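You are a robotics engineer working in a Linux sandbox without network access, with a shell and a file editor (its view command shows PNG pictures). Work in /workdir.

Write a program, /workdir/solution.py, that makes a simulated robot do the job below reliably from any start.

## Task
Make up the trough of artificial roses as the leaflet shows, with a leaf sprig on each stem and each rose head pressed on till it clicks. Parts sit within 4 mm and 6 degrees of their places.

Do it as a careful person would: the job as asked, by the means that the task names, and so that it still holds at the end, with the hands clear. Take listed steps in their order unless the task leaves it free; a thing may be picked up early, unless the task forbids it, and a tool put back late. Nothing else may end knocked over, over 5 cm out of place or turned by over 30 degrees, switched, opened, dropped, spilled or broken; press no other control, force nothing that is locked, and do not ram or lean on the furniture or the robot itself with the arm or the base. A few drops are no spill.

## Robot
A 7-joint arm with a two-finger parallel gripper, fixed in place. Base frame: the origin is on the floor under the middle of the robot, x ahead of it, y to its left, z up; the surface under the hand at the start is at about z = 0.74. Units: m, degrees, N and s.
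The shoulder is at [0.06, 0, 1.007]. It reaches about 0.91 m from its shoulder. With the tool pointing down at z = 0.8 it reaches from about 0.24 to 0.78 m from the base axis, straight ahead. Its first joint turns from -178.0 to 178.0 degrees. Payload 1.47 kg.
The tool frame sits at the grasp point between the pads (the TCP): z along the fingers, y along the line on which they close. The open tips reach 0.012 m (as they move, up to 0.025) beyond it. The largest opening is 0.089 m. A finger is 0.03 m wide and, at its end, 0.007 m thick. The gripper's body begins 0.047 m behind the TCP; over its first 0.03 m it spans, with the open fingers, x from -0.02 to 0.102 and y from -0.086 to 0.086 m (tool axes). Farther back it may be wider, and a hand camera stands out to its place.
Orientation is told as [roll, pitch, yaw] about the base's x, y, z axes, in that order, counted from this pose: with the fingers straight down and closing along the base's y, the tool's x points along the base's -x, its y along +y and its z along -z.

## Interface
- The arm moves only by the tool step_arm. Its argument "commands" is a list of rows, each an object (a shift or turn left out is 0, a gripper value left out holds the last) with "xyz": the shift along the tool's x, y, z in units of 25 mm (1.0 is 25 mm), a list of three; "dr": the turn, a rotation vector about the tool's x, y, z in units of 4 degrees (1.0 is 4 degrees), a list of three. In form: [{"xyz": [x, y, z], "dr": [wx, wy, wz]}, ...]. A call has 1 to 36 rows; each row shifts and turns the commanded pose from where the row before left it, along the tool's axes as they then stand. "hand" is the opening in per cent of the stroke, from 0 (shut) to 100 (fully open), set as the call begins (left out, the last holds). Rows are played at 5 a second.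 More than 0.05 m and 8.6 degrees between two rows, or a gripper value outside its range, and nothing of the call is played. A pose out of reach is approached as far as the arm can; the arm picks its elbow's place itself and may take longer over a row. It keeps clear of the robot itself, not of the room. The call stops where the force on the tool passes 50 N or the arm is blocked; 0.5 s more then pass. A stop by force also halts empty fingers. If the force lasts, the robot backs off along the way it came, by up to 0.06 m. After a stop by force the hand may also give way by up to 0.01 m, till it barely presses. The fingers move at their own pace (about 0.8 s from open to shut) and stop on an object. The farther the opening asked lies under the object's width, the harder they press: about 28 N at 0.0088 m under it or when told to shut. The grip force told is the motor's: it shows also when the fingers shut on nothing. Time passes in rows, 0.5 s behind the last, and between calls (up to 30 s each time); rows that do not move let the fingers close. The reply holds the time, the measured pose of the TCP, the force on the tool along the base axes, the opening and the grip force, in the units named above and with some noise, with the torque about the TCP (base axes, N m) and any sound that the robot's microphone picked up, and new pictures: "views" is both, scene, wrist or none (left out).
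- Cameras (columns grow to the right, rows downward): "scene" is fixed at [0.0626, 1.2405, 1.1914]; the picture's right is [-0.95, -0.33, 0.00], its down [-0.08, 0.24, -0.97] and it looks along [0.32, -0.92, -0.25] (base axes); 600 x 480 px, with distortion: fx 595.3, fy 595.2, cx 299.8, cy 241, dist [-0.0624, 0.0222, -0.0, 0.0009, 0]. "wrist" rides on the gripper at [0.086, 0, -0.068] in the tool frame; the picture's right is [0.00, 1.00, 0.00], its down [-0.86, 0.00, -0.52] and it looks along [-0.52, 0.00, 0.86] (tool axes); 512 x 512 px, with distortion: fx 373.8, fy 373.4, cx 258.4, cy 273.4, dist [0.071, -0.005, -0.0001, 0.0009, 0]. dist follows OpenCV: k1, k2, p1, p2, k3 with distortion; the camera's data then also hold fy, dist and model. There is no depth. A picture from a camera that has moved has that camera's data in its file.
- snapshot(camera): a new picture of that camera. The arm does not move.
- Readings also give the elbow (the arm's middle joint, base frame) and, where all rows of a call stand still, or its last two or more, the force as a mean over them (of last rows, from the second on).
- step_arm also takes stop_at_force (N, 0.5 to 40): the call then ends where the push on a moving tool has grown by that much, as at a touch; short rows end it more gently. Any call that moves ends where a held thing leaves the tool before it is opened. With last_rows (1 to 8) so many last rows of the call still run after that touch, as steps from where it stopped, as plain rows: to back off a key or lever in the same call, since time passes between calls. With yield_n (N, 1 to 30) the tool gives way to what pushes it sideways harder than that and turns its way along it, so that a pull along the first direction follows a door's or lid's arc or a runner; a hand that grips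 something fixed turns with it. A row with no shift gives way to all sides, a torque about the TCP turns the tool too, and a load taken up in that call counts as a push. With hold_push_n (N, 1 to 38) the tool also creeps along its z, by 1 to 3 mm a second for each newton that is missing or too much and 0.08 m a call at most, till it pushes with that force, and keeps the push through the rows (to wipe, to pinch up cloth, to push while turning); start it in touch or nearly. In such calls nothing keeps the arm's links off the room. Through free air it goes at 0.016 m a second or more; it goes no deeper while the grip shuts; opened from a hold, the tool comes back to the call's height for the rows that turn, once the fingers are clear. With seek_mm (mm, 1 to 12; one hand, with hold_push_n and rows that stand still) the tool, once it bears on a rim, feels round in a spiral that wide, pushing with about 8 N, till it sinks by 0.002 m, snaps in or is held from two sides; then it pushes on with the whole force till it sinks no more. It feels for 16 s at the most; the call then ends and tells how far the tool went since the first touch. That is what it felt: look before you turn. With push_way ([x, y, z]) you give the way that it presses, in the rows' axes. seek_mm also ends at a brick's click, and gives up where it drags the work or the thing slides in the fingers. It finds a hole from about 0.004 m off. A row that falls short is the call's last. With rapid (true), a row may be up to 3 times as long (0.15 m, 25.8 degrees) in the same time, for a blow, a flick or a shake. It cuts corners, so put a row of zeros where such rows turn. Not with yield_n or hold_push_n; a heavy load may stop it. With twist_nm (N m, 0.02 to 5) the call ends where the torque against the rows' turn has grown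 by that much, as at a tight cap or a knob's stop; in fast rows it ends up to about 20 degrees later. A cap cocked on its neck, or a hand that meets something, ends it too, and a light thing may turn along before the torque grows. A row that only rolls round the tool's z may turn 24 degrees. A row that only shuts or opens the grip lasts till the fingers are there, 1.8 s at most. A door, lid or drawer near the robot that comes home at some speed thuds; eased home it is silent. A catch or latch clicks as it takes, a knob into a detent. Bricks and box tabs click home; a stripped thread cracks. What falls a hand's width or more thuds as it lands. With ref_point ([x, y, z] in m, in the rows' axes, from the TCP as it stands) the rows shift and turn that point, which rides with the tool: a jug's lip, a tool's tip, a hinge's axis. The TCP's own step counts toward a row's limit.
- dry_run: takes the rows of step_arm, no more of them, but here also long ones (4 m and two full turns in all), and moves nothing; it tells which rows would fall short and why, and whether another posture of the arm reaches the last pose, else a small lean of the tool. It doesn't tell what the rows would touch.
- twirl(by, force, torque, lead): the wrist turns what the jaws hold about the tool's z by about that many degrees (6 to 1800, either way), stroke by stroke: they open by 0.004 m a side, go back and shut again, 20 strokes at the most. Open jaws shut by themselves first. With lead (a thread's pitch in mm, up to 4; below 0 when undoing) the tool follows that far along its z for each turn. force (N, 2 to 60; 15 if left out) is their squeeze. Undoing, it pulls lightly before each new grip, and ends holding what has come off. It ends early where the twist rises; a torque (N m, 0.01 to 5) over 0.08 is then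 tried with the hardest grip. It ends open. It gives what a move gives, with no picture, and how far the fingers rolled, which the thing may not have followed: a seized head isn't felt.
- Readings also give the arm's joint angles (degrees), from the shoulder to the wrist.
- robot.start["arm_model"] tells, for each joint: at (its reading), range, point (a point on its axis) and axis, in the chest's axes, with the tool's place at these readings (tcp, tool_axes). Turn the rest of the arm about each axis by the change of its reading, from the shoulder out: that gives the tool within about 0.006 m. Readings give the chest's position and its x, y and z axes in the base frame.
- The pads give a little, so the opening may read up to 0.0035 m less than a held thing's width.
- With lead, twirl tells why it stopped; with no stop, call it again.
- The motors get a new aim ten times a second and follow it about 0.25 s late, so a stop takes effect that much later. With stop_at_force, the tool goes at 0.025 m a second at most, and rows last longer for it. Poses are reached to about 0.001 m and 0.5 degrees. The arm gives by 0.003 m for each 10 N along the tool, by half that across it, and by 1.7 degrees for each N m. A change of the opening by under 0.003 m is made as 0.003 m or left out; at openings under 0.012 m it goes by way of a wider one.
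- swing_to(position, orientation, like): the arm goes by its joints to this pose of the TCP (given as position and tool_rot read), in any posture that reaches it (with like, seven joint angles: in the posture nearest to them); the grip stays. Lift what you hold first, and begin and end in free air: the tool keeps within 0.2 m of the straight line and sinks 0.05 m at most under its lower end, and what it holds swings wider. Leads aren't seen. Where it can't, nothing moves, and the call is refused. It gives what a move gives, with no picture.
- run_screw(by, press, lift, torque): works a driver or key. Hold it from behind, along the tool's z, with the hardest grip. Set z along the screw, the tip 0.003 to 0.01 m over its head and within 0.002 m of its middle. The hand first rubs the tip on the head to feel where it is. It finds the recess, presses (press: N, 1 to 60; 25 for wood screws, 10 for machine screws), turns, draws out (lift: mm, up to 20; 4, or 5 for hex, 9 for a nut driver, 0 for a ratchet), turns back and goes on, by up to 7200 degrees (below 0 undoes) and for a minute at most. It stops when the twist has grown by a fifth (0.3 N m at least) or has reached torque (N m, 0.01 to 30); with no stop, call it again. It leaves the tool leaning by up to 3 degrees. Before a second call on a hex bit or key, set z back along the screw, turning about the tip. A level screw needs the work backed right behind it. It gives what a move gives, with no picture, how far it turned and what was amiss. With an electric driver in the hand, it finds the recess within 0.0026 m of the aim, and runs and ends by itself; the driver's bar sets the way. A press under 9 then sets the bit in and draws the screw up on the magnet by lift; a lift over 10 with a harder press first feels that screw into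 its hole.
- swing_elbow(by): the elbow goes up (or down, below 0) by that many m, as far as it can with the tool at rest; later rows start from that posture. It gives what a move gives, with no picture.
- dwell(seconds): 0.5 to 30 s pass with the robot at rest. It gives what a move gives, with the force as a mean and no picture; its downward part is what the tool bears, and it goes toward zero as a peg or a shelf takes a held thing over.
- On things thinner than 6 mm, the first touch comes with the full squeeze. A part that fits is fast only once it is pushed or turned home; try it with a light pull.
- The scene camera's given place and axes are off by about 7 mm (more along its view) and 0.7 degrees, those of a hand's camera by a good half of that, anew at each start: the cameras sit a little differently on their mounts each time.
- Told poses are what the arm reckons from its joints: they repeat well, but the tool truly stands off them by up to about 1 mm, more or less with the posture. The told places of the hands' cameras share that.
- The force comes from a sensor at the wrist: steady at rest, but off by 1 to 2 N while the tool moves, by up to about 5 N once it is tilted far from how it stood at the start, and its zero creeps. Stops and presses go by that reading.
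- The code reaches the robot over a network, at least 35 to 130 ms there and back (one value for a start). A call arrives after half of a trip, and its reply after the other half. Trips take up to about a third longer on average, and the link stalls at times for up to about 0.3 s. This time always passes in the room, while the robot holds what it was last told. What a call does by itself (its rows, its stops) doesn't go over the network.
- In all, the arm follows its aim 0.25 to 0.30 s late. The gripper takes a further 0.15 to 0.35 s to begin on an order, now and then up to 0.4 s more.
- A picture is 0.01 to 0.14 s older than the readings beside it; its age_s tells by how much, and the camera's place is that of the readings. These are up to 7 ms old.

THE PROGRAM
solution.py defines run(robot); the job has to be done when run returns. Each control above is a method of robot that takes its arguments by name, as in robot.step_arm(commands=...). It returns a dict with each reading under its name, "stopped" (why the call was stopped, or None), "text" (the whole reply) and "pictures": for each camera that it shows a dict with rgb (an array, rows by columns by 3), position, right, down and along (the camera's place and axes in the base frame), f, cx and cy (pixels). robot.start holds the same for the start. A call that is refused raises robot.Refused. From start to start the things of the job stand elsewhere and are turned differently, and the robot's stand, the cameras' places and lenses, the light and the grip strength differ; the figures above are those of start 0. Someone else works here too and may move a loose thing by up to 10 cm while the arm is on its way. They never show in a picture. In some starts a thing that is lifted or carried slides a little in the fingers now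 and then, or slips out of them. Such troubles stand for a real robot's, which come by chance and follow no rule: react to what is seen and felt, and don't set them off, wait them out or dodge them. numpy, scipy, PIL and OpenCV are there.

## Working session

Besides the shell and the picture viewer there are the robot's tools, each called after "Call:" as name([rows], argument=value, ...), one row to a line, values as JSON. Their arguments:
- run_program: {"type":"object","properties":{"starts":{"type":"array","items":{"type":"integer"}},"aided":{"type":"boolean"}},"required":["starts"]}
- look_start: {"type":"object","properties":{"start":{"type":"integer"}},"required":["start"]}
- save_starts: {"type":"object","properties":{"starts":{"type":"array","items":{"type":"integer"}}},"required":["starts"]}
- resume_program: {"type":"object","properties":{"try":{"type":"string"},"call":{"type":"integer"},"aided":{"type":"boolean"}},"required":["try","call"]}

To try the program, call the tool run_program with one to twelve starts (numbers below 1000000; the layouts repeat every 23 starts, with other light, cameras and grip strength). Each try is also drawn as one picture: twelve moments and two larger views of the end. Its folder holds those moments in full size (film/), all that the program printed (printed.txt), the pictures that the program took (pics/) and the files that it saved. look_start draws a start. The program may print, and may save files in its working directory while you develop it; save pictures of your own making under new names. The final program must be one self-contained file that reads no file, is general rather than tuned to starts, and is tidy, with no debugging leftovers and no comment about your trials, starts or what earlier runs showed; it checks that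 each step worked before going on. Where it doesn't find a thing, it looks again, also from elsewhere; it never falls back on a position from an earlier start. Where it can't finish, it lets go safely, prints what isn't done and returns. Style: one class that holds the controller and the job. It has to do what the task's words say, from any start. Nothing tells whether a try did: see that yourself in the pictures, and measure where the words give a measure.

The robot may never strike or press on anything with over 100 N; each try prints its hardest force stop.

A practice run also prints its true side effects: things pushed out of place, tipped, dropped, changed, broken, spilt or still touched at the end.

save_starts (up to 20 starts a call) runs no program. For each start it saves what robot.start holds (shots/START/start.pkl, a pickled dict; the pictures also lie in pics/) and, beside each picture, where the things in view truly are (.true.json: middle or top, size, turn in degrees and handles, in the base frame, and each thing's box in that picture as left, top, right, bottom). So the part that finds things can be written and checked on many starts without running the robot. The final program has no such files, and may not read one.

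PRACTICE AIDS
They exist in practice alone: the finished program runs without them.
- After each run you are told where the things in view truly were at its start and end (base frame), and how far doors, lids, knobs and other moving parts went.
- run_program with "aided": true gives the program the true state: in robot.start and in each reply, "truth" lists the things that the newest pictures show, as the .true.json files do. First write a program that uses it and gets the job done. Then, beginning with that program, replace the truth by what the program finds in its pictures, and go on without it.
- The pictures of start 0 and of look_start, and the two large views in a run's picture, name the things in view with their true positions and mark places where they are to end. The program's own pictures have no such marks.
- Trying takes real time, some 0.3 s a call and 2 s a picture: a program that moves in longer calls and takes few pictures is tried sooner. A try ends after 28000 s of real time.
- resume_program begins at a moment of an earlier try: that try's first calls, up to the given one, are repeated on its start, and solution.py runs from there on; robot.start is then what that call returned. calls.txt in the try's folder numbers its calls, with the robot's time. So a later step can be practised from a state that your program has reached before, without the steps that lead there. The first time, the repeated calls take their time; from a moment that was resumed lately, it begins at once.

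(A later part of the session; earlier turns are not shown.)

```bash
cd /workdir; cut -c1-220 runs/025_start64/log.txt | head -150
```

```text
76 76s  TINT purple 0.87
76 76s  TINT purple 0.94
76 76s MAP 24 loose 15 [] cam [-4.5 -0.8 -0.1] trough [354.3 466.3 810.8]
76 76s PLAN short stem socket 0 [0.161 0.567 0.814] cost 0.0 theta 0 13s 
86 118s  examine 4 short stem b0.97 err[0.9 -0.8 -0.3] tilt1.4/2
91 128s  held b1.00 w6.0 g27 shift [-1.7 -0.4 -0.0] 0.6deg err[-1.6 -0.2 -0.3] tilt1.5/2
100 135s  held b1.00 w6.0 g27 shift [0.0 0.0 0.0] 0.0deg err[-0.7 0.8 -1.1] tilt0.1/0
102 136s  held b1.00 w6.0 g27 shift [0.3 0.3 -0.0] 0.1deg err[-1.1 -0.5 0.1] tilt0.2/0
105 144s     step_arm stopped in row 25: the force on the tool changed by as much as was ask [0.0, -0.1, 0.6]
105 144s  slide short 0.4 F [ 0.  -0.1  0.6]
115 153s CHECK True short stem 0 b1.00 off [0.1 -0.3 1.9] err[-0.0 -0.7 2.2] tilt0.1/0 
115 153s PLAN short stem socket 4 [0.117 0.523 0.814] cost 0.0 theta 0 1s 
124 160s  examine 4 short stem b0.95 err[1.0 -0.7 0.7] tilt0.7/0
129 169s  held b1.00 w5.6 g27 shift [-1.8 -0.3 -0.0] 0.7deg err[-1.5 -0.5 0.1] tilt0.1/0
138 178s  held b1.00 w5.6 g28 shift [0.3 0.0 -0.0] 0.3deg err[-0.8 -0.3 -1.0] tilt0.3/0
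140 180s  held b1.00 w5.6 g27 shift [-0.3 0.1 0.0] 0.2deg err[-1.6 -0.5 -0.1] tilt0.2/0
143 185s     step_arm stopped in row 11: the force on the tool changed by as much as was ask [0.1, -0.1, 0.0]
143 185s  slide short 33.6 F [ 0.1 -0.1  0. ]
145 186s  held b0.99 w5.6 g27 shift [0.0 -0.0 0.0] 0.0deg err[-1.0 -0.3 -0.3] tilt0.1/0
148 190s     step_arm stopped in row 10: the force on the tool changed by as much as was ask [0.5, 0.5, 0.4]
148 190s  slide short 35.2 F [0.5 0.5 0.4]
150 192s  held b1.00 w5.6 g27 shift [-0.1 0.0 0.0] 0.0deg err[-1.6 -0.6 -0.0] tilt0.1/0
153 199s     step_arm stopped in row 26: the force on the tool changed by as much as was ask [0.0, 0.8, 0.6]
153 199s  slide short 0.1 F [0.  0.8 0.6]
163 208s CHECK True short stem 4 b1.00 off [0.1 -0.2 2.0] err[0.3 -0.9 2.5] tilt0.1/0 
163 208s PLAN medium stem socket 1 [0.203 0.61  0.826] cost 0.0 theta 0 8s 
173 221s  examine 4 medium stem b0.95 err[0.4 -0.6 0.2] tilt1.6/2
178 230s  held b1.00 w6.0 g27 shift [-1.7 -0.4 -0.0] 0.5deg err[-1.6 0.1 -0.1] tilt1.7/2
187 239s  held b0.98 w6.0 g28 shift [0.2 0.2 -0.0] 0.1deg err[-1.2 -0.1 0.0] tilt0.3/0
189 241s  held b1.00 w6.0 g27 shift [0.0 -0.0 -0.0] 0.0deg err[-1.6 0.7 0.0] tilt0.2/0
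192 249s     step_arm stopped in row 26: the force on the tool changed by as much as was ask [0.2, -0.2, 0.7]
192 249s  slide short 0.2 F [ 0.2 -0.2  0.7]
202 258s CHECK True medium stem 1 b0.99 off [0.1 -0.3 1.8] err[0.1 -0.4 1.7] tilt0.1/0 
202 258s PLAN medium stem socket 3 [0.245 0.653 0.826] cost 0.0 theta 0 1s 
211 265s  examine 4 medium stem b0.96 err[0.2 -0.7 0.3] tilt1.6/2
216 274s  held b1.00 w6.0 g27 shift [-1.4 -0.5 -0.0] 0.4deg err[-1.9 -0.6 0.5] tilt1.7/2
225 282s  held b1.00 w6.0 g27 shift [0.2 0.2 -0.0] 0.1deg err[-1.6 -0.6 -0.4] tilt0.3/0
227 284s  held b1.00 w6.0 g27 shift [-0.1 -0.0 0.0] 0.1deg err[-1.6 -0.0 0.1] tilt0.1/0
230 292s     step_arm stopped in row 26: the force on the tool changed by as much as was ask [0.4, 0.2, 0.9]
230 292s  slide short 0.4 F [0.4 0.2 0.9]
240 300s CHECK True medium stem 3 b0.98 off [0.5 -0.7 1.4] err[0.2 -0.5 1.3] tilt0.1/0 
240 300s PLAN long stem socket 2 [0.287 0.696 0.839] cost 1.0 theta 10 1s 
249 310s  examine 4 long stem b0.97 err[0.7 -0.9 0.8] tilt2.0/2
254 319s  held b0.97 w6.0 g27 shift [-7.6 -0.2 -1.5] 2.7deg err[-3.9 0.1 -1.3] tilt3.4/2
262 328s  held b1.00 w6.0 g27 shift [6.2 -0.1 1.3] 2.2deg err[-1.5 -0.4 -0.4] tilt2.3/2
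264 331s  held b0.96 w6.0 g27 shift [-0.6 0.0 -0.1] 0.2deg err[-1.3 -0.1 -1.0] tilt0.3/0
267 336s     step_arm stopped in row 12: the force on the tool changed by as much as was ask [0.8, -0.1, -0.1]
267 336s  slide short 33.6 F [ 0.8 -0.1 -0.1]
269 337s  held b0.83 w6.0 g27 shift [0.2 -0.1 0.0] 0.1deg err[-1.3 0.2 -0.3] tilt0.2/0
272 342s     step_arm stopped in row 11: the force on the tool changed by as much as was ask [0.9, 0.0, 0.7]
272 342s  slide short 35.1 F [0.9 0.  0.7]
274 343s  held b0.89 w6.0 g27 shift [-0.7 0.1 -0.1] 0.2deg err[-0.9 -0.1 -0.0] tilt0.5/1
277 350s     step_arm stopped in row 25: the force on the tool changed by as much as was ask [0.9, 0.2, 0.7]
277 350s  slide short 0.1 F [0.9 0.2 0.7]
287 360s CHECK True long stem 2 b0.97 off [-1.6 -0.4 2.3] err[-0.0 0.0 1.8] tilt1.1/1 
287 360s PLAN leaf sprig socket 0 [0.534 0.178 0.751] cost 2.8 theta 0 3s 
297 372s  examine 4 leaf sprig b1.00 err[0.6 -0.0 1.4] tilt0.7/0 yaw0.1
300 377s  atgrasp b1.00 [0.1 0.2 0.7] err[0.7 0.1 2.1] tilt0.6/0 yaw0.2
303 381s  held b0.99 w13.6 g28 shift [0.2 -0.1 -1.3] 1.0deg err[-0.0 -0.9 -2.6] tilt0.7/1 yaw0.0
313 394s  stem 4 b1.00 err[0.0 -0.6 0.6] tilt0.4/0
313 394s  held b0.91 w13.6 g28 shift [0.1 0.0 -0.2] 0.5deg err[0.6 -0.2 -2.4] tilt0.1/1 yaw1.2
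315 395s  held b0.87 w13.6 g28 shift [-0.1 0.0 0.1] 0.3deg err[0.8 0.3 -4.1] tilt0.3/2 yaw0.6
318 404s     step_arm stopped in row 30: the force on the tool changed by as much as was ask [0.4, -0.2, 0.7]
318 404s  slide short 2.7 F [ 0.4 -0.2  0.7]
328 414s CHECK True leaf sprig 0 b0.93 off [0.1 -0.1 1.8] err[0.0 -0.4 1.9] tilt0.3/0 yaw0.5 yawoff -0.0
328 414s PLAN leaf sprig socket 4 [0.321 0.25  0.751] cost 2.8 theta 0 3s 
338 426s  examine 4 leaf sprig b0.99 err[0.6 -0.8 0.8] tilt0.5/0 yaw0.4
341 431s  atgrasp b1.00 [0.3 0.2 0.9] err[0.9 -0.6 1.7] tilt0.5/0 yaw0.6
344 435s  held b0.95 w13.6 g28 shift [0.1 0.0 -1.2] 0.7deg err[0.5 0.4 -1.9] tilt0.7/1 yaw0.0
354 444s  stem 4 b1.00 err[0.4 -1.1 0.6] tilt0.5/0
354 444s  held b0.90 w13.6 g28 shift [0.2 -0.2 -0.6] 0.5deg err[-0.2 -0.2 -3.3] tilt0.2/1 yaw0.9
356 446s  held b0.90 w13.6 g28 shift [-0.1 0.1 0.1] 0.2deg err[-0.0 0.1 -2.6] tilt0.2/2 yaw0.5
359 455s     step_arm stopped in row 30: the force on the tool changed by as much as was ask [0.3, -0.1, 0.7]
359 455s  slide short 2.5 F [ 0.3 -0.1  0.7]
369 463s CHECK True leaf sprig 4 b0.94 off [0.8 0.0 1.2] err[0.0 -0.1 1.3] tilt0.6/0 yaw0.1 yawoff -0.4
369 463s PLAN leaf sprig socket 1 [0.605 0.461 0.752] cost 2.8 theta 0 2s 
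377 472s  examine 3 leaf sprig b0.99 err[0.7 -0.5 2.0] tilt1.5/2 yaw0.2
380 478s  atgrasp b0.99 [0.4 0.2 0.5] err[1.1 -0.4 2.6] tilt1.5/2 yaw0.4
383 481s  held b0.99 w13.6 g28 shift [0.2 -0.1 -1.2] 1.3deg err[0.5 0.0 -3.3] tilt1.9/2 yaw0.4
391 490s  stem 4 b1.00 err[0.2 -0.4 0.1] tilt0.4/0
391 490s  held b0.91 w13.6 g28 shift [-0.0 -0.0 -0.1] 0.3deg err[0.6 0.1 -3.7] tilt0.2/1 yaw0.7
393 491s  held b0.88 w13.6 g28 shift [-0.1 0.0 0.0] 0.2deg err[0.7 0.1 -3.4] tilt0.4/1 yaw0.6
396 500s     step_arm stopped in row 30: the force on the tool changed by as much as was ask [0.6, 0.0, 1.0]
396 500s  slide short 3.1 F [0.6 0.  1. ]
406 508s CHECK True leaf sprig 1 b0.94 off [0.1 0.1 1.9] err[0.3 0.0 1.9] tilt0.4/0 yaw-0.4 yawoff -0.8
406 508s PLAN leaf sprig socket 3 [0.652 0.34  0.751] cost 3.8 theta 0 2s 
414 519s  examine 3 leaf sprig b0.98 err[0.7 -0.1 1.6] tilt0.5/0 yaw0.4
417 525s  atgrasp b0.96 [-0.1 0.3 0.4] err[0.6 0.2 2.0] tilt0.7/0 yaw1.3
420 529s  held b0.86 w13.6 g28 shift [0.3 -0.1 -0.6] 1.5deg err[0.2 -0.2 -1.9] tilt1.3/0 yaw0.8
428 536s  stem 4 b1.00 err[0.5 -0.1 0.2] tilt0.5/0
428 536s  held b0.99 w13.6 g28 shift [0.2 -0.1 -0.0] 0.5deg err[0.2 -0.6 -1.6] tilt0.5/1 yaw1.6
430 538s  held b0.86 w13.6 g28 shift [-0.3 0.1 0.1] 0.7deg err[-0.2 0.9 -2.2] tilt0.2/1 yaw1.6
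432 546s     step_arm stopped in row 31: the force on the tool changed by as much as was ask [0.4, 0.0, 0.8]
432 546s  slide short 1.8 F [0.4 0.  0.8]
442 555s CHECK True leaf sprig 3 b0.88 off [0.8 -0.0 1.4] err[0.9 -0.2 1.6] tilt0.9/0 yaw0.3 yawoff -1.2
442 555s PLAN leaf sprig socket 2 [0.548 0.35  0.765] cost 5.3 theta 10 1s 
452 565s  examine 4 leaf sprig b0.98 err[1.0 -0.6 1.9] tilt1.0/0 yaw0.2
455 570s  atgrasp b0.96 [0.6 -0.5 0.3] err[1.6 -1.0 2.3] tilt1.2/0 yaw0.3
458 574s  held b0.97 w14.0 g29 shift [0.2 -0.1 -1.0] 1.6deg err[0.5 -0.8 -3.1] tilt1.8/1 yaw-1.1
467 583s  stem 4 b0.99 err[0.2 0.4 0.7] tilt0.3/0
467 583s  held b0.96 w14.0 g28 shift [-0.1 -0.0 -0.4] 6.6deg err[0.1 -0.5 -2.9] tilt0.9/2 yaw-1.2
469 584s  held b0.96 w14.0 g28 shift [-0.2 -0.0 0.1] 0.3deg err[0.4 -0.5 -2.5] tilt0.1/2 yaw-0.8
471 592s     step_arm stopped in row 31: the force on the tool changed by as much as was ask [0.4, -0.1, 0.7]
471 592s  slide short 2.4 F [ 0.4 -0.1  0.7]
481 601s CHECK True leaf sprig 2 b0.90 off [0.1 0.3 1.6] err[0.5 -0.7 1.8] tilt0.7/0 yaw0.3 yawoff 0.9
481 601s PLAN white head socket 0 [0.34  0.63  0.773] cost 0.5 theta 0 3s 
490 612s  examine 4 white head b0.87 err[1.3 0.1 2.0] tilt0.3/0
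493 618s  atgrasp b0.74 [-0.5 -0.5 -0.7] err[0.8 -0.4 1.3] tilt0.3/0
495 620s  held b0.83 w42.0 g28 shift [0.0 0.0 0.0] 0.0deg err[0.2 -0.1 -1.0] tilt0.2/0
497 622s  held b0.91 w42.0 g28 shift [-0.5 -0.0 1.0] 0.2deg err[0.5 -0.5 0.0] tilt0.3/0
506 630s  stem 4 b0.57 err[0.1 -0.3 0.5] tilt0.6/0
506 630s  held b0.90 w42.0 g28 shift [-0.6 -0.1 0.4] 0.2deg err[-0.2 -0.6 0.4] tilt0.3/1
508 632s  held b0.86 w42.0 g28 shift [0.5 0.1 -0.5] 0.2deg err[0.5 0.2 -0.2] tilt0.9/1
510 637s     step_arm stopped in row 20: the force on the tool changed by as much as was ask [0.2, -0.3, 0.7]
510 637s  slide short 1.5 F [ 0.2 -0.3  0.7]
522 647s     step_arm  heard: snap [0.3, -0.8, 17.6]
522 647s  press True 17 F [ 0.3 -0.8 17.6] 51.3/2 51.2/4 51.0/6 51.0/7 51.0/8 50.9/9 50.8/12 50.8/13 50.7/14 50.7/15 50.5/17 49.7/18
532 656s CHECK True white head 0 b0.88 off [0.5 0.0 2.2] err[0.6 -0.4 2.2] tilt0.6/0 
532 656s PLAN white head socket 4 [0.261 0.808 0.772] cost 3.2 theta 40 2s 
541 665s  examine 4 white head b0.85 err[-0.2 -0.6 2.4] tilt0.4/0
544 671s  atgrasp b0.71 [0.7 0.8 0.0] err[0.5 0.3 2.4] tilt0.5/0
546 673s  held b0.85 w42.4 g27 shift [0.0 0.0 0.0] 0.0deg err[1.2 0.0 -2.2] tilt0.4/0
548 675s  held b0.89 w42.4 g28 shift [6.3 -0.0 -8.2] 0.0deg err[6.2 0.6 -9.8] tilt0.4/0
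557 686s  stem 4 b0.61 err[0.7 -0.4 0.5] tilt0.3/0
557 686s  held b0.87 w41.2 g25 shift [0.4 0.1 -5.0] 0.0deg err[4.8 -0.2 -10.2] tilt0.4/4
559 688s  held b0.78 w41.2 g25 shift [0.3 0.0 0.0] 0.0deg err[5.9 -0.8 -10.1] tilt0.5/4
562 691s     step_arm stopped in row 5: the force on the tool changed by as much as was aske [0.5, -0.6, 1.3]
562 691s  slide short 23.5 F [ 0.5 -0.6  1.3]
564 692s  held b0.84 w41.2 g25 shift [0.0 -0.0 -0.1] 0.0deg err[5.5 -0.6 -10.3] tilt1.3/4
567 695s     step_arm stopped in row 4: the force on the tool changed by as much as was aske [0.0, -0.7, 1.4]
567 695s  slide short 23.5 F [ 0.  -0.7  1.4]
569 696s  held b0.78 w41.2 g25 shift [-0.1 -0.0 -0.0] 0.0deg err[6.1 -0.7 -9.8] tilt1.3/4
572 699s     step_arm stopped in row 4: the force on the tool changed by as much as was aske [0.5, -0.6, 1.5]
572 699s  slide short 23.5 F [ 0.5 -0.6  1.5]
574 700s  held b0.85 w41.2 g25 shift [0.4 0.0 -0.3] 0.0deg err[6.3 -0.6 -10.3] tilt1.3/3
577 704s     step_arm stopped in row 5: the force on the tool changed by as much as was aske [0.3, -0.8, 1.5]
577 704s  slide short 23.2 F [ 0.3 -0.8  1.5]
579 704s  held b0.76 w41.2 g25 shift [2.1 -0.0 -1.8] 0.2deg err[8.7 -0.8 -10.8] tilt1.6/2
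582 708s     step_arm stopped in row 4: the force on the tool changed by as much as was aske [1.1, 0.0, 0.5]
582 708s  slide short 21.3 F [1.1 0.  0.5]
592 716s  stem 4 b0.67 err[-0.3 -0.4 0.5] tilt0.5/0
592 716s  held b0.96 w41.2 g25 shift [0.5 -0.2 -1.9] 0.2deg err[10.5 -0.5 -8.6] tilt0.6/18
595 718s  held b0.83 w41.2 g24 shift [0.6 0.1 -0.1] 0.1deg err[10.5 -0.3 -9.4] tilt0.4/17
598 722s     step_arm stopped in row 7: the force on the tool changed by as much as was aske [-0.2, -0.5, 0.6]
598 722s  slide short 14.8 F [-0.2 -0.5  0.6]
600 723s  held b0.83 w41.2 g25 shift [0.1 -0.0 -0.1] 0.0deg err[10.3 -0.5 -8.3] tilt0.4/17
603 727s     step_arm stopped in row 7: the force on the tool changed by as much as was aske [-0.6, -0.5, 0.4]
603 727s  slide short 14.9 F [-0.6 -0.5  0.4]
605 728s  held b0.80 w41.2 g24 shift [-0.2 0.0 0.1] 0.0deg err[10.8 -0.2 -8.8] tilt0.6/18
608 732s     step_arm stopped in row 7: the force on the tool changed by as much as was aske [-0.2, -0.8, 0.5]
```

```bash
cd /workdir; cut -c1-200 runs/025_start64/log.txt | sed -n '150,260p'; ls runs/025_start64 | head -20; ls runs/025_start64/pics | sed -n '1,2p'
```

```text
608 732s     step_arm stopped in row 7: the force on the tool changed by as much as was aske [-0.2, -0.8, 0.5]
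608 732s  slide short 14.3 F [-0.2 -0.8  0.5]
610 733s  held b0.82 w41.2 g25 shift [0.1 -0.0 -0.1] 0.0deg err[10.6 -0.6 -8.3] tilt0.6/18
613 737s     step_arm stopped in row 7: the force on the tool changed by as much as was aske [-0.1, -0.7, 0.9]
613 737s  slide short 14.9 F [-0.1 -0.7  0.9]
615 738s  held b0.81 w41.2 g24 shift [-0.1 0.0 0.0] 0.1deg err[9.8 -0.8 -8.9] tilt0.6/18
617 741s     step_arm stopped in row 7: the force on the tool changed by as much as was aske [0.0, -0.5, 0.9]
617 741s  slide short 14.3 F [ 0.  -0.5  0.9]
627 749s  stem 4 b0.62 err[0.5 -0.7 0.5] tilt0.3/0
627 749s  held b0.98 w41.2 g25 shift [-0.4 -0.1 -0.0] 0.1deg err[10.4 -0.4 -8.4] tilt0.4/18
630 751s  held b0.80 w41.2 g25 shift [0.5 0.2 -0.1] 0.3deg err[10.1 -1.2 -8.4] tilt0.4/17
633 756s     step_arm stopped in row 7: the force on the tool changed by as much as was aske [0.0, -0.6, 1.0]
633 756s  slide short 15.0 F [ 0.  -0.6  1. ]
635 757s  held b0.81 w41.2 g25 shift [0.1 0.0 -0.1] 0.5deg err[10.6 -0.1 -9.7] tilt0.5/17
637 760s     step_arm stopped in row 7: the force on the tool changed by as much as was aske [-1.1, -1.3, 1.1]
637 760s  slide short 15.0 F [-1.1 -1.3  1.1]
639 761s  held b0.76 w41.2 g24 shift [-0.3 0.0 0.2] 1.0deg err[10.0 -0.1 -8.6] tilt0.3/18
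642 765s     step_arm stopped in row 8: the force on the tool changed by as much as was aske [-0.1, -0.5, 0.6]
642 765s  slide short 14.0 F [-0.1 -0.5  0.6]
644 766s  held b0.86 w41.2 g24 shift [0.0 -0.0 -0.1] 1.9deg err[10.8 -1.1 -9.0] tilt0.4/17
647 770s     step_arm stopped in row 6: the force on the tool changed by as much as was aske [-1.4, -1.8, 0.4]
647 770s  slide short 14.7 F [-1.4 -1.8  0.4]
649 771s  held b0.77 w41.2 g24 shift [0.2 0.0 -0.1] 3.9deg err[10.8 -0.4 -8.7] tilt0.3/17
652 776s     step_arm stopped in row 7: the force on the tool changed by as much as was aske [-0.2, -0.9, 0.7]
652 776s  slide short 14.6 F [-0.2 -0.9  0.7]
654 778s SETDOWN white head
654 778s PRINT setback: the white head can't be set down 
666 794s SETDOWN white head
666 794s PRINT setback: the white head can't be set down 
678 810s SETDOWN white head
678 810s PRINT setback: the white head can't be set down 
678 810s SETDOWN white head
678 810s PRINT setback: the white head can't be set down 
680 826s     step_arm stopped in row 30: the force on the tool changed by as much as was ask [0.5, -0.1, -0.5]
756 895s MAP 36 loose 4 [('white head', [0.35, 0.31, 0.75], 0.93, 179)] cam [-4.5 -0.8 -0.1] trough [354.4 466.5 811.2]
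756 895s PLAN pink head socket 1 [0.168 0.413 0.772] cost 0.0 theta 0 16s 
767 938s  TINT pink 0.55
767 938s  TINT pink 0.55
767 938s  TINT pink 0.54
767 938s  examine 4 pink head b0.99 err[0.6 0.3 1.7] tilt0.3/0
770 943s  atgrasp b0.86 [-0.4 -1.1 -1.4] err[0.2 -0.7 0.3] tilt0.3/0
772 945s  held b0.92 w42.4 g28 shift [-0.0 -0.0 -0.0] 0.0deg err[0.5 0.4 -1.7] tilt0.3/0
774 947s  held b0.95 w42.4 g28 shift [-0.0 0.0 0.0] 0.0deg err[0.6 -0.6 -1.4] tilt0.3/0
783 957s  stem 4 b0.56 err[0.2 -0.2 0.2] tilt0.5/0
783 957s  held b0.91 w41.6 g26 shift [-0.6 -0.0 0.3] 0.3deg err[-0.0 -0.7 -1.0] tilt0.3/0
785 958s  held b0.95 w41.6 g26 shift [0.7 0.1 -0.5] 0.3deg err[1.0 -0.4 -2.3] tilt0.7/1
787 963s     step_arm stopped in row 17: the force on the tool changed by as much as was ask [-0.1, -0.3, 0.6]
787 963s  slide short 3.4 F [-0.1 -0.3  0.6]
799 974s     step_arm  heard: snap [0.3, -0.8, 18.1]
799 974s  press True 18 F [ 0.3 -0.8 18.1] 68.4/2 68.2/3 68.0/6 68.2/7 68.1/8 68.0/10 67.9/12 67.8/13 67.8/14 67.7/16 67.6/18 66.6/18
809 982s CHECK True pink head 1 b0.97 off [0.7 0.4 1.5] err[1.0 -0.1 1.7] tilt0.4/0 
809 982s PLAN pink head socket 3 [0.031 0.577 0.786] cost 0.0 theta 0 12s 
819 1002s  TINT pink 0.57
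819 1002s  TINT pink 0.58
819 1002s  TINT pink 0.58
819 1002s  examine 4 pink head b0.96 err[0.5 0.1 1.4] tilt0.1/0
822 1008s  atgrasp b0.85 [0.2 -0.7 -1.3] err[0.7 -0.6 0.1] tilt0.1/0
824 1009s  held b0.96 w42.4 g28 shift [-0.0 -0.0 0.0] 0.0deg err[-0.5 -0.5 -1.4] tilt0.1/1
826 1012s  held b0.95 w42.4 g28 shift [-0.1 -0.0 0.1] 0.0deg err[-0.2 -0.4 -0.8] tilt0.1/1
837 1029s  stem 4 b0.66 err[0.4 -1.0 -0.1] tilt0.6/0
837 1029s  held b0.94 w42.4 g27 shift [-0.6 -0.0 0.4] 0.3deg err[-0.8 0.3 -0.8] tilt0.4/1
839 1030s  held b0.96 w42.4 g28 shift [0.6 -0.0 -0.4] 0.3deg err[-0.8 -0.4 -1.0] tilt1.0/1
842 1036s     step_arm stopped in row 18: the force on the tool changed by as much as was ask [0.2, -0.7, 0.9]
842 1036s  slide short 3.3 F [ 0.2 -0.7  0.9]
854 1047s     step_arm  heard: snap [-0.5, -0.5, 17.5]
854 1047s  press True 17 F [-0.5 -0.5 17.5] 69.6/2 69.4/4 69.3/6 69.0/8 68.9/9 68.8/10 68.7/12 68.6/14 68.8/15 68.4/16 68.2/17 67.8/18
864 1056s CHECK True pink head 3 b0.95 off [0.3 -0.0 2.2] err[0.5 0.2 2.0] tilt0.7/0 
864 1056s PLAN purple head socket 2 [0.224 0.318 0.772] cost 0.0 theta 0 13s 
873 1077s  TINT purple 0.93
873 1077s  TINT purple 0.93
873 1077s  TINT purple 0.93
873 1077s  examine 4 purple head b0.94 err[0.9 0.2 1.1] tilt0.8/0
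876 1082s  atgrasp b0.87 [-0.4 -0.8 -1.2] err[0.4 -0.6 -0.2] tilt0.9/0
878 1084s  held b0.95 w41.2 g28 shift [0.0 0.0 0.0] 0.0deg err[0.1 0.3 -1.1] tilt0.8/0
880 1086s  held b0.95 w41.2 g28 shift [-0.1 -0.0 0.1] 0.0deg err[0.5 0.4 -1.0] tilt0.8/0
889 1096s  stem 4 b0.52 err[0.3 -0.3 0.5] tilt0.5/0
889 1096s  held b0.95 w41.2 g28 shift [-0.5 -0.1 0.4] 0.1deg err[-0.2 0.4 -1.2] tilt0.5/1
891 1097s  held b0.95 w41.2 g28 shift [0.5 0.1 -0.4] 0.1deg err[0.6 0.7 -1.4] tilt0.6/1
894 1103s     step_arm stopped in row 18: the force on the tool changed by as much as was ask [0.0, -0.5, 0.7]
894 1103s  slide short 3.2 F [ 0.  -0.5  0.7]
906 1113s     step_arm  heard: snap [-0.1, -0.5, 17.0]
906 1113s  press True 16 F [-0.1 -0.5 17. ] 94.8/2 94.6/4 94.4/6 94.4/7 94.0/8 93.9/10 93.8/11 93.7/13 93.5/14 93.5/15 93.5/16 92.5/17
916 1122s CHECK True purple head 2 b0.97 off [0.6 0.6 2.1] err[0.2 0.2 2.0] tilt0.6/0 
916 1122s REVIEW
929 1136s CHECK True leaf sprig 0 b0.83 off [0.9 -0.6 1.2] err[0.1 -0.3 1.2] tilt0.4/0 yaw-0.5 yawoff -1.1
929 1136s CHECK True leaf sprig 4 b0.96 off [0.5 -0.0 1.0] err[0.1 -0.6 1.0] tilt0.5/0 yaw0.2 yawoff 8.7
929 1136s CHECK True leaf sprig 1 b0.68 off [0.8 -0.1 0.9] err[0.6 -0.7 0.9] tilt0.3/0 yaw0.4 yawoff -1.2
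929 1136s CHECK True leaf sprig 3 b0.70 off [0.9 -0.3 0.8] err[0.1 -0.3 0.8] tilt0.8/0 yaw0.1 yawoff -1.4
929 1136s CHECK True leaf sprig 2 b0.86 off [-0.1 -0.2 1.0] err[0.2 0.1 1.0] tilt0.1/0 yaw-0.0 yawoff 0.4
929 1136s CHECK True white head 0 b0.73 off [0.9 -0.5 2.1] err[0.2 -1.2 2.0] tilt0.3/0 
929 1136s CHECK True pink head 1 b0.89 off [0.9 -0.2 2.3] err[0.6 -0.7 2.2] tilt0.6/0 
929 1136s CHECK True pink head 3 b0.85 off [0.8 -0.3 2.0] err[0.8 -0.3 1.9] tilt1.0/0 
929 1136s CHECK True purple head 2 b0.91 off [0.9 -0.2 1.4] err[-0.2 -0.5 1.4] tilt0.2/0 
929 1136s MEND leaf sprig 4
938 1144s  examine 4 leaf sprig b0.97 err[0.0 -0.8 1.5] tilt0.5/0 yaw0.6
942 1152s     step_arm stopped in row 5: the force on the tool changed by as much as was aske [0.4, -0.3, 0.3]
942 1152s  slide short 1.6 F [ 0.4 -0.3  0.3]
952 1162s CHECK True leaf sprig 4 b0.94 off [0.7 -0.4 1.3] err[-0.0 -0.0 1.2] tilt0.4/0 yaw-0.4 yawoff 0.1
952 1162s PLAN white head socket None [0.351 0.307 0.755] cost 24.2 theta 120 33s 
962 1202s  examine 4 white head b0.97 err[0.9 -0.9 2.7] tilt179.5/180
965 1208s  atgrasp b0.84 [-0.0 -0.2 0.8] err[1.0 -1.1 3.6] tilt179.5/180
967 1210s  held b0.87 w42.4 g28 shift [0.0 0.0 0.0] 0.0deg err[1.3 -0.5 -3.2] tilt179.4/180
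969 1213s  held b0.92 w42.4 g28 shift [-0.1 -0.0 0.1] 0.0deg err[0.6 0.2 -3.1] tilt179.3/180
969 1213s SETDOWN white head
973 1219s  held b0.85 w41.6 g26 shift [0.6 0.5 0.7] 0.3deg err[1.7 0.1 -3.6] tilt84.9/85
974 1222s     step_arm stopped in row 13: the force on the tool changed by as much as was ask [0.2, -0.3, 0.1]
1026 1266s MAP 24 loose 1 [('white head', [0.52, 0.16, 0.76], 0.88, 64)] cam [-4.5 -0.8 -0.1] trough [354.4 466.3 811.0]
1026 1266s PLAN white head socket 4 [0.515 0.164 0.761] cost 3.3 theta 20 3s 
1038 1292s  examine 4 white head b0.88 err[0.1 0.2 0.8] tilt62.0/63
1041 1299s  atgrasp b0.82 [0.1 0.1 -1.5] err[0.2 0.2 -0.7] tilt62.1/63
1043 1301s  held b0.87 w42.0 g27 shift [-0.0 0.0 0.0] 0.0deg err[1.2 0.4 -1.4] tilt62.0/64
calls.txt
film
film.png
log.txt
o0086_exam_stem.jpg
o0091_held_stem.jpg
o0100_held_stem.jpg
o0102_held_stem.jpg
o0115_check_stem.jpg
o0124_exam_stem.jpg
o0129_held_stem.jpg
o0138_held_stem.jpg
o0140_held_stem.jpg
o0145_held_stem.jpg
o0150_held_stem.jpg
o0163_check_stem.jpg
o0173_exam_stem.jpg
o0178_held_stem.jpg
o0187_held_stem.jpg
o0189_held_stem.jpg
000_scene.json
000_scene.png
```

```bash
cd /workdir/dev; cat src/80_job.py | sed -n '1,260p'
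```

```text
    # ---------------------------------------------------------------- taking a part

    def hemmed_in(self, kind, socket):
        """A loose part that would be much harder to get at once this place of the trough is filled, or None."""
        seat = self.goal_for(kind, socket).frames[0]
        near = [part for part in self.loose if part.kind != "stem" and gap(part.frame, seat)[0] < 0.3]
        self.placed.append(moved(new_part(kind, LEAFLET[kind][socket], seat), seat, socket=socket))
        later = [self.ease_of(part) for part in near]
        self.placed.pop()
        return next((part for part, cost in zip(near, later) if cost > 9 and self.ease_of(part) < cost - 4), None)

    def choose(self, kind, socket):
        """The plan for the loose part that is easiest to bring to that socket, if need be by way of the table.

        A part that would get hemmed in goes first: to the socket if it suits, else to a free place.
        """
        variant = LEAFLET[kind][socket]
        wanted = sum(other == variant and not self.part_at(kind, k) for k, other in enumerate(LEAFLET[kind]))
        parts = [part for part in self.loose if (part.kind, part.variant) == (kind, variant)]
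        parts = sorted(parts, key=lambda part: -part.borne)[:wanted]
        if not parts:
            raise RuntimeError(f"no {variant} {kind} is in sight")
        urgent = None if self.setbacks or self.detours > 1 else self.hemmed_in(kind, socket)
        if urgent:
            suits = (urgent.kind, urgent.variant) == (kind, variant)
            plan = suits and self.plan(urgent, self.goal_for(kind, socket)) or self.plan(urgent, self.resting_places(urgent))
            if plan:
                return plan
        plans = [plan for plan in (self.plan(part, self.goal_for(kind, socket)) for part in parts) if plan]
        if min([plan.cost for plan in plans] + [np.inf]) > 10 + 20 * self.detours:
            plans += [plan for plan in (self.plan(part, self.resting_places(part)) for part in parts) if plan]
        if not plans and self.scenery is not self.sure_scenery:
            # Shadows and blurred edges leave low specks in the map; the fingers feel their way in, so these may be risked.
            self.scenery = self.sure_scenery
            return self.choose(kind, socket)
        if not plans:
            raise RuntimeError(f"the {variant} {kind} can't be gripped where it lies")
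        return min(plans, key=lambda plan: plan.cost)

    def examine(self, part, views):
        """Sets the part's pose from close views. Returns False if it proves to be another part or to lie otherwise."""
        flip = pose(at=UP * part.length) @ pose(turn([1, 0, 0], 180))
        guesses = [moved(part, part.frame)]
        if part.kind == "stem" and part.socket is None:
            guesses += [new_part("stem", variant, part.frame, part.floor) for variant in STEM_LENGTHS if variant != part.variant]
        if part.kind != "head" and part.floor == TABLE:
            guesses += [moved(guess, guess.frame @ flip) for guess in guesses]
        if part.kind == "head" and part.socket is None:
            guesses += filter(None, [self.head_about(views, middle(part))])
        best = self.best_of(guesses, views, 0.03)
        if best.borne < (0.45 if part.socket is not None else 0.55 if self.setbacks else 0.66):
            raise RuntimeError(f"the {part.name} is no longer where it was")
        if part.kind == "head" and part.socket is None:
            best = new_part("head", self.colour_of(best, views) or part.variant, best.frame, borne=best.borne)
        same = best.name == part.name and gap(best.frame, part.frame)[1] < 15
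        vars(part).update(vars(best))
        return same

    def reach_for(self, plan):
        """Brings the open hand before the plan's part and looks closely. Returns whether the plan still stands."""
        part = plan.part
        self.watch()
        self.grip(OPENINGS[part.kind])
        self.travel(drawn_back(part.frame @ plan.grip), plan.q)
        same = self.examine(part, self.look_around(apply(part.frame @ plan.grip, 0.02 * UP)))
        return same and np.isfinite(self.pick_costs(part, plan.grip[None])[0][0])

    def still_there(self, part):
        """Whether the part shows between the open fingers as it should."""
        seen = moved(part, part.frame)
        borne = self.fit(seen, [self.look()], (0.002, 0.002, 0.001, 0.01, 0.01, 0.05))
        return borne > 0.4 and np.linalg.norm(middle(seen) - middle(part)) < 0.004

    def take(self, plan):
        """Goes in and shuts the fingers on the plan's part."""
        part, target = plan.part, plan.part.frame @ plan.grip
        self.watch()
        self.return_to(drawn_back(target))
        self.way_out = self.aim
        close = drawn_back(target, 0.012)
        if self.play(between(self.aim, close, 10) + between(close, target, 7), stop_at_force=5) and gap(self.tool, target)[0] > 0.0025:
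            raise RuntimeError(f"something is in the fingers' way to the {part.name}")
        if part.kind != "stem" and part.socket is None and not self.still_there(part):
            raise RuntimeError(f"the {part.name} has moved away from the fingers")
        self.grip(0)
        if abs(self.width - WIDTHS[part.kind]) > 0.002 + 0.06 * WIDTHS[part.kind]:
            raise RuntimeError(f"the fingers did not close on the {part.name}")
        own = inverse(self.tool) @ part.frame
        height = inverse(own)[2, 3]
        squared = axes(own[:3, 2] * [1, 0, 1], own[:3, 0] if part.kind == "sprig" else np.cross(own[:3, 2], [0, 1, 0]))
        frame = pose(squared, apply(own, height * UP) * [1, 0, 1] - squared[:, 2] * height)
        self.held = moved(part, frame, floor=-1.0, socket=None, gripped=frame, first_seen=None, misses=0)
        self.loose, self.placed = ([other for other in parts if other is not part] for parts in (self.loose, self.placed))
        if part.kind == "head":
            self.feel_held([self.look()])

    def fit_held(self, views):
        """Sets where the held part sits between the fingers, from these views in the tool's frame.

        No head's petals match the model closely, so for a head only the change since the grip counts.
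        """
        held = self.held
        anchor = pose(axes(held.gripped[:3, 2], held.frame[:3, 0]), held.gripped[:3, 3])
        pivot = pose(axes(anchor[:3, 2], np.cross([0, 1, 0], anchor[:3, 2])), apply(anchor, UP * apply(inverse(anchor), 0.012 * UP)[2]))
        spread, freedom, slides = SLIDES[held.kind]
        guesses = []
        for slide in (0, *slides):
            there = nudged(pivot, np.eye(6)[freedom] * slide)
            guess = moved(held, there @ inverse(pivot) @ anchor)
            guess.borne = self.fit(guess, views, spread, there, (0.006, 0.004, 0.003, 0.002, 0.0012, 0.0012))
            guesses.append(guess)
        guesses[0].evidence += 4 * len(views)
        best = max(guesses, key=lambda guess: guess.evidence)
        if best.borne > 0.35:
            held.first_seen = best.frame if held.first_seen is None else held.first_seen
            held.frame = best.frame @ inverse(held.first_seen) @ anchor if held.kind == "head" else best.frame
            held.borne = best.borne

    def collar_shift(self, views):
        """How far along the held stem its collar clearly shows from where it should; 0 if it does not."""
        stem = self.held
        found = [(5 * len(views), 0.0)]
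        for by in np.arange(-0.03, 0.013, 0.003):
            collar = moved(stem, stem.frame @ pose(at=UP * by), pieces=stem.pieces[1:])
            self.fit(collar, views, (0.0003, 0.0003, 0.002, 0.001, 0.001, 0.001), reaches=(0.002, 0.0012, 0.0008))
            shift = apply(inverse(stem.frame), collar.frame[:3, 3])[2]
            found.append((collar.evidence, shift) if abs(shift) > 0.003 else (collar.evidence + 4 * len(views), 0.0))
        return max(found)[1]

    def feel_held(self, views):
        """Follows the held part as it slides in the fingers."""
        views = [view.in_hand for view in views]
        self.fit_held(views)
        for _ in range(3 if self.held.kind == "stem" else 0):
            shift = self.collar_shift(views)
            if not shift:
                break
            self.held.gripped = self.held.gripped @ pose(at=UP * shift)
            self.fit_held(views)

    def fetch(self, kind, socket):
        """Picks up a part for that socket; one that lies awkwardly is first set down another way."""
        plan = self.choose(kind, socket)
        if self.reach_for(plan):
            self.take(plan)
            self.line(shifted(self.aim, self.lift_of(plan.part)), 0.006)
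            self.way_out = None
            self.feel_held([self.look()])
            if plan.goal.socket is None:
                self.set_down()

    # ---------------------------------------------------------------- putting a part somewhere

    def part_at(self, kind, socket):
        return next((part for part in self.placed if (part.kind, part.socket) == (kind, socket)), None)

    def goal_for(self, kind, socket):
        """Where a part of this kind is to end at that socket: its frames, one for each turn about its axis, and their costs.

        A sprig that goes on with its leaves astray has to be turned afterwards.
        """
        stem = self.part_at("stem", socket) if kind != "stem" else None
        if stem:
            seat = pose(axes(stem.frame[:3, 2], self.trough[:3, 1]), apply(stem.frame, UP * (stem.length - DEPTHS[kind])))
        else:
            seat = pose(self.trough[:3, :3], self.sockets_of(self.trough)[socket] - UP * DEPTHS[kind])
        frames, costs = (spun(seat, 30), 10.0 * (np.arange(12) % 6 > 0)) if kind == "sprig" else (spun(seat), 0.0)
        return Bag(frames=frames, costs=costs, rise=DEPTHS[kind] + HOVER, stem=stem, socket=socket)

    def resting_places(self, part):
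        """A goal on free table where the part can be set down, to be taken up again by another grip."""
        self.watch(part)
        centre = bearing(self.trough[:3, 3] - self.shoulder)
        radii, asides = np.meshgrid(np.arange(0.36, 0.69, 0.02), np.arange(-50, 51, 2))
        spots = np.array([(self.shoulder + r * level(centre + a)) * [1, 1, 0] for r, a in zip(radii.flat, asides.flat)])
        others = spatial.cKDTree(self.obstacles.data[:, :2])
        span, girth, pitches, rolls = {"stem": (part.length / 2, 0.005, (90,), ()), "sprig": (0.0, 0.043, (0, 30, 50), (20, 58, 75, 116)),
                                       "head": (0.0, 0.03, (0, LYING, 85, 100, 110, 125, 180), ())}[part.kind]
        tilts = {(axis, side * tilt) for axis, angles in enumerate((rolls, pitches)) for tilt in angles for side in (1, -1)}
        points = np.vstack([points for _, points in part.pieces]) - UP * part.length / 2
        frames, costs = [], []
        for yaw in range(0, 360, 30):
            line = spots[:, None] + np.linspace(-span, span, 9)[:, None] * level(yaw)
            room = np.minimum(others.query(line[..., :2])[0], self.inland(line) - 0.035).min(1) - girth
            worth = np.where(room > 0.005, 60 * np.minimum(room, 0.05) - 5 * np.abs(radii.ravel() - 0.48), -np.inf)
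            for _ in range(4):
                k = worth.argmax()
                for axis, tilt in tilts:
                    rot = turn(UP, yaw) @ turn(np.eye(3)[axis], tilt)
                    frames.append(pose(rot, spots[k] + UP * (TABLE + 0.001 - np.min(points @ rot[2]))) @ pose(at=-UP * part.length / 2))
                    costs.append(6 + abs(tilt) / 12 - worth[k] + self.random.uniform(0, 2 * self.detours))
                worth[np.linalg.norm(spots - spots[k], axis=1) < 0.07] = -np.inf
        return Bag(frames=np.array(frames), costs=np.array(costs), rise=HOVER, stem=None, socket=None)

    def carry_to(self, goal):
        """Brings the held part over the goal. Returns the number of the goal's frame that suits the grip, or None."""
        self.watch(goal.stem)
        costs, q = self.place_costs(self.held, inverse(self.held.frame), goal)
        k = np.argmin(costs + np.abs(q[:, 6] - self.q[6]) / 200)
        if np.isinf(costs[k]):
            return None
        self.watch()
        self.travel(shifted(goal.frames[k], UP * goal.rise) @ inverse(self.held.frame), q[k])
        return k

    def let_go(self):
        """Opens the fingers and draws them back. Returns the part as it was left."""
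        part, self.held = moved(self.held, self.tool @ self.held.frame, floor=TABLE), None
        self.way_out = drawn_back(self.aim)
        self.grip(OPENINGS[part.kind])
        self.line(self.way_out, 0.01)
        self.way_out = None
        return part

    def set_down(self):
        """Puts the held part on a free place of the table, where the next survey will find it."""
        goal = self.resting_places(self.held)
        k = self.carry_to(goal)
        if k is None:
            raise RuntimeError(f"the {self.held.name} can't be set down")
        self.feel_held([self.look()])
        self.way_out, rest = self.aim, goal.frames[k] @ inverse(self.held.frame)
        if not self.play(between(self.aim, rest, 12) + between(rest, shifted(rest, -0.015 * UP), 15), stop_at_force=3):
            raise RuntimeError(f"the {self.held.name} finds nothing to rest on")
        self.loose.append(self.let_go())
        self.stale, self.detours = True, self.detours + 1

    def refit_stem(self, stem, views):
        """Sets how the stem leans in its socket. Returns how well the views bear it out."""
        socket = self.sockets_of(self.trough)[stem.socket]
        stem.frame = pose(stem.frame[:3, :3], socket - stem.frame[:3, 2] * DEPTHS["stem"])
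        spread = (0.0005, 0.0005, 0.0003, 0.015, 0.015, 0.001)
        return self.fit(stem, views, spread, pose(at=socket), (0.005, 0.003, 0.002, 0.0012, 0.0012))

    def held_from(self, seat):
        """Where the held part's foot is, in the seat's frame."""
        return apply(inverse(seat) @ self.tool, self.held.frame[:3, 3])

    def slide_down(self, seat, height):
        """Lowers the held part from this height along the seat's axis till it bears. Returns how far above the seat it is then."""
        sinks = np.r_[np.arange(0.001, 0.0125, 0.001), np.arange(0.015, height - 0.004, 0.004)]
        sinks = np.r_[sinks[sinks < height - 0.0045], height + np.arange(-0.004, 0.0065, 0.001)]
        self.play([shifted(self.aim, -sink * seat[:3, 2]) for sink in sinks], stop_at_force=3)
        return self.held_from(seat)[2]

    def thread(self, seat):
        """Slides the held part into or onto its seat, or feels a little way round for the hole. Returns whether it went."""
        held, depth = self.held, DEPTHS[self.held.kind]
        over = lambda height, aside=0.0: shifted(seat, aside + seat[:3, 2] * (depth + height)) @ inverse(held.frame)
        self.watch()
        self.return_to(over(HOVER))
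        self.way_out = self.aim
        sideways = self.aim[:3, 1]
        narrow = 2.4 if held.kind == "stem" else 1.4
        steps = sorted(((x, y) for x in range(-5, 6) for y in range(-2, 3)), key=lambda step: np.hypot(step[0], narrow * step[1]))
        for x, y in [steps[0], *steps[1 + held.misses:][:4]]:
            self.feel_held([self.look()])
            self.settle(over(0.006, 0.0018 * (x * np.cross(sideways, seat[:3, 2]) + y * sideways)))
            short = self.slide_down(seat, depth + 0.006)
```

```bash
cd /workdir/dev; cat src/80_job.py | sed -n '260,500p'
```

```text
            short = self.slide_down(seat, depth + 0.006)
            if -0.005 < short < {"stem": 0.022, "sprig": 0.012, "head": 0.0085}[held.kind]:
                return True
            self.line(shifted(self.aim, seat[:3, 2] * (depth + 0.01 - short)), 0.006)
        held.misses += 4
        if held.misses % 24 == 0:
            raise RuntimeError(f"the {held.name} does not go on")
        return False

    def press(self, socket):
        """Pushes the head down its stem till it clicks, keeping the hand over it as the arm gives. Returns the hardest push."""
        stem = self.part_at("stem", socket).frame[:3, :3]
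        self.clicked, before, touch, push = False, self.force, self.tool[:3, 3], 0.0
        for _ in range(24):
            off, push = (self.tool[:3, 3] - touch) @ stem, max(push, (self.force - before) @ stem[:, 2])
            if self.clicked or push > FIRM_PUSH or off[2] < -0.008:
                break
            self.play([shifted(self.aim, stem @ [-0.6 * off[0], -0.6 * off[1], -0.0013])])
        if self.clicked:
            self.fastened.add(socket)
        return push

    def drive_home(self, socket, seat):
        """Presses a head on, sets the part straight over its socket, lets go and looks how it sits."""
        kind = self.held.kind
        if kind == "head":
            push = self.press(socket)
            if socket not in self.fastened:
                self.feel_held([self.look()])
                if push < FIRM_PUSH / 2 or np.linalg.norm(self.held_from(seat) * [1, 1, 0.6]) > 0.005:
                    self.held.misses += 12
                    raise RuntimeError(f"the {self.held.name} is not on its stem")
        foot = apply(self.tool, self.held.frame[:3, 3]) + 0.0003 * UP
        if kind == "head":
            foot[:2] = self.sockets_of(self.trough)[socket, :2]
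        straight = pose(axes(seat[:3, 2] if kind == "sprig" else UP, seat[:3, 0]), foot) @ inverse(self.held.frame)
        self.play(between(self.aim, straight, int(gap(self.aim, straight)[1] / 3) + 2))
        part = self.let_go()
        part.socket, part.floor = socket, FOAM
        self.placed.append(part)
        self.watch()
        if not self.confirm(part, self.look_around(apply(part.frame, UP * max(part.length - 0.03, 0.01)))):
            self.placed.pop()
            raise RuntimeError(f"the {part.name} is not to be seen at its place")

    def place(self, socket):
        """Fits the held part at that socket, or sets it down, to be gripped anew, if it does not go with this grip."""
        kind = self.held.kind
        goal = self.goal_for(kind, socket)
        k = self.carry_to(goal) if self.held.misses < (48 if kind == "stem" else 12) else None
        if k is None:
            self.set_down()
            return
        views = self.look_around(apply(goal.frames[k], UP * DEPTHS[kind]))
        looks_down = self.tool[2, 2] < -0.7
        if not self.fit_trough(views) and looks_down and not goal.stem:
            raise RuntimeError("the trough is no longer where it was")
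        if goal.stem and self.refit_stem(goal.stem, views) < 0.35:
            raise RuntimeError("the stem is no longer where it was")
        self.feel_held(views[-2:])
        seat = self.goal_for(kind, socket).frames[k]
        if self.thread(seat):
            self.drive_home(socket, seat)

    # ---------------------------------------------------------------- checking and mending

    def confirm(self, part, views):
        """Sets a placed part's pose from the views, if they show it."""
        seen = moved(part, part.frame)
        seen.borne = self.fit(seen, views, (0.003, 0.003, 0.005, 0.03, 0.03, 0.15))
        if seen.borne > 0.45:
            part.frame, part.borne = seen.frame, seen.borne
        return seen.borne > 0.45

    def in_place(self, part):
        """Whether a placed part is down on its seat and, if it is a sprig, has its leaves across the trough."""
        seat = self.goal_for(part.kind, part.socket).frames[0]
        turned = abs(wrap(bearing(part.frame[:3, 0]) - bearing(seat[:3, 0]), 180)) if part.kind == "sprig" else 0.0
        return abs(part.frame[2, 3] - seat[2, 3]) < 0.0045 and turned < (4.5 if self.part_at("head", part.socket) else 2.5)

    def done(self, kind, socket):
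        """Whether a part of this kind sits at that socket as the leaflet shows."""
        part = self.part_at(kind, socket)
        return part is not None and (socket in self.fastened if kind == "head" else self.in_place(part))

    def find_seated(self, views, kind, socket):
        """Counts this place of the trough as taken if a part shows there, however it got there, and else as free."""
        self.placed = [part for part in self.placed if (part.kind, part.socket) != (kind, socket)]
        seat = self.goal_for(kind, socket).frames[0]
        part = self.best_of([new_part(kind, LEAFLET[kind][socket], seat @ pose(turn(UP, a)), FOAM)
                             for a in range(0, 180, 15 if kind == "sprig" else 180)], views, 0)
        if part.borne > 0.58 and gap(part.frame, seat)[0] < 0.008:
            part.socket = socket
            self.placed.append(part)

    def push_on(self, head):
        """Presses a head that sits loose on its stem home with the shut fingertips."""
        tip = self.knuckle(0.0)[1] + 0.061
        tools = np.array([pose(axes(-UP, level(a)), apply(head.frame, UP * (head.length + tip + HOVER))) for a in range(0, 360, 15)])
        self.watch()
        costs, q = self.judge(tools, [-UP * HOVER / 2], 0.0)
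        if np.isinf(costs.min()):
            raise RuntimeError(f"the {head.name} can't be reached from above")
        self.grip(0)
        above = tools[costs.argmin()]
        self.travel(above, q[costs.argmin()])
        self.play(between(self.aim, shifted(above, -UP * (HOVER + 0.008)), 25), stop_at_force=3)
        firm = self.press(head.socket) > FIRM_PUSH
        self.line(above, 0.006)
        self.grip(OPENINGS["head"])
        if firm and self.confirm(head, self.look_around(middle(head))) and self.in_place(head):
            self.fastened.add(head.socket)
        if head.socket not in self.fastened:
            raise RuntimeError(f"the {head.name} does not click")

    def mend(self, part):
        """Brings a placed part home: a head by a push, another part by taking hold of it once more."""
        if part.kind == "head":
            self.push_on(part)
            return
        goal = self.goal_for(part.kind, part.socket)
        goal.rise = 0.0
        if part.kind == "sprig":
            yaw = bearing(part.frame[:3, 0]) - bearing(goal.frames[0][:3, 0])
            goal.frames, goal.costs = goal.frames[:1] @ pose(turn(UP, yaw - np.clip(wrap(yaw, 180), -35, 35))), 0.0
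        plan = self.plan(part, goal)
        if plan is None:
            raise RuntimeError(f"the {part.name} can't be gripped where it sits")
        if self.reach_for(plan) and not self.done(part.kind, part.socket):
            self.take(plan)
            seat = min(goal.frames, key=lambda frame: gap(frame, self.tool @ self.held.frame)[1])
            self.slide_down(seat, max(self.held_from(seat)[2], 0.004))
            self.drive_home(part.socket, seat)

    def review(self):
        """Looks the trough over from above, which leaves the hand clear of it."""
        views = self.look_at_trough()
        for part in self.placed:
            if part.kind != "stem":
                self.confirm(part, views)

    # ---------------------------------------------------------------- the job

    def back_off(self):
        """After a setback: takes the hand out of whatever it was in."""
        way_out, self.way_out = self.way_out, None
        if way_out is not None:
            if not self.held:
                self.grip(max(self.width + 0.006, self.opening))
            self.play(between(self.aim, way_out, int(gap(self.aim, way_out)[0] / 0.008) + 2))

    def attempt(self, step, *arguments):
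        """Takes a step of the job. Returns False after a setback, which calls for a new survey."""
        try:
            self.back_off()
            step(*arguments)
            return True
        except self.robot.Refused as refusal:
            trouble, self.aim = f"a move was refused: {refusal}", self.tool
        except (RuntimeError, ValueError, LookupError, cv2.error) as setback:
            trouble = str(setback)
        print(f"setback: {trouble}")
        self.setbacks.append(trouble)
        self.stale = True
        return False

    def take_stock(self, kind, socket):
        """Finds all things anew; if parts are missing, it looks a second time, from other places."""
        needed = Counter((kind, variant) for kind in LEAFLET for variant in LEAFLET[kind])
        for again in (False, True):
            views = self.survey()
            if not self.part_at(NEXT[kind], socket):
                self.find_seated(views, kind, socket)
            self.map_out(views, self.loose if again else ())
            if not needed - Counter((part.kind, part.variant) for part in self.loose + self.placed):
                break

    def advance(self, kind, socket):
        """Does whatever comes next for this place of the trough."""
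        if self.stale:
            if self.held:
                self.follow_trough(self.look_at_trough())
            else:
                self.take_stock(kind, socket)
            self.stale = False
        elif self.held and (self.held.kind, self.held.variant) == (kind, LEAFLET[kind][socket]):
            self.place(socket)
        elif self.held:
            self.set_down()
        elif self.part_at(kind, socket):
            self.mend(self.part_at(kind, socket))
        else:
            self.fetch(kind, socket)

    def put_away(self):
        """Lowers the held part till it bears on something, and lets go."""
        drop = apply(self.tool, self.balls_of(self.held)[:, :3])[:, 2].min() - TABLE
        self.play(between(self.aim, shifted(self.aim, -UP * drop), int(abs(drop) / 0.005) + 1), stop_at_force=3)
        self.let_go()
        self.stale = True

    def fill(self, kind, socket):
        """Gets a part of this kind to sit at that socket; gives up, with an empty hand, when setbacks pile up or recur."""
        self.setbacks, self.detours = [], 0
        for _ in range(50):
            if self.done(kind, socket) or len(self.setbacks) + self.detours > 8 or 3 in Counter(self.setbacks).values():
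                break
            self.attempt(self.advance, kind, socket)
        for step in (self.set_down, self.put_away):
            if self.held:
                self.attempt(step)

    def run(self):
        steps = [(kind, socket) for kind in LEAFLET for socket in (0, 4, 1, 3, 2)]
        self.attempt(self.line, shifted(self.aim, UP * max(0.0, 1.12 - self.aim[2, 3])))
        for _ in range(2):
            for kind, socket in steps:
                if kind == "stem" or self.part_at("stem" if kind == "sprig" else "sprig", socket):
                    self.fill(kind, socket)
            if self.trough is not None and not self.attempt(self.review):
                self.attempt(self.review)
            if all(self.done(*step) for step in steps):
                print("the trough is made up")
                return
        for kind, socket in steps:
            if not self.done(kind, socket):
                print(f"not done: the {LEAFLET[kind][socket]} {kind} at socket {socket + 1}")


def run(robot):
    RoseTrough(robot).run()
```

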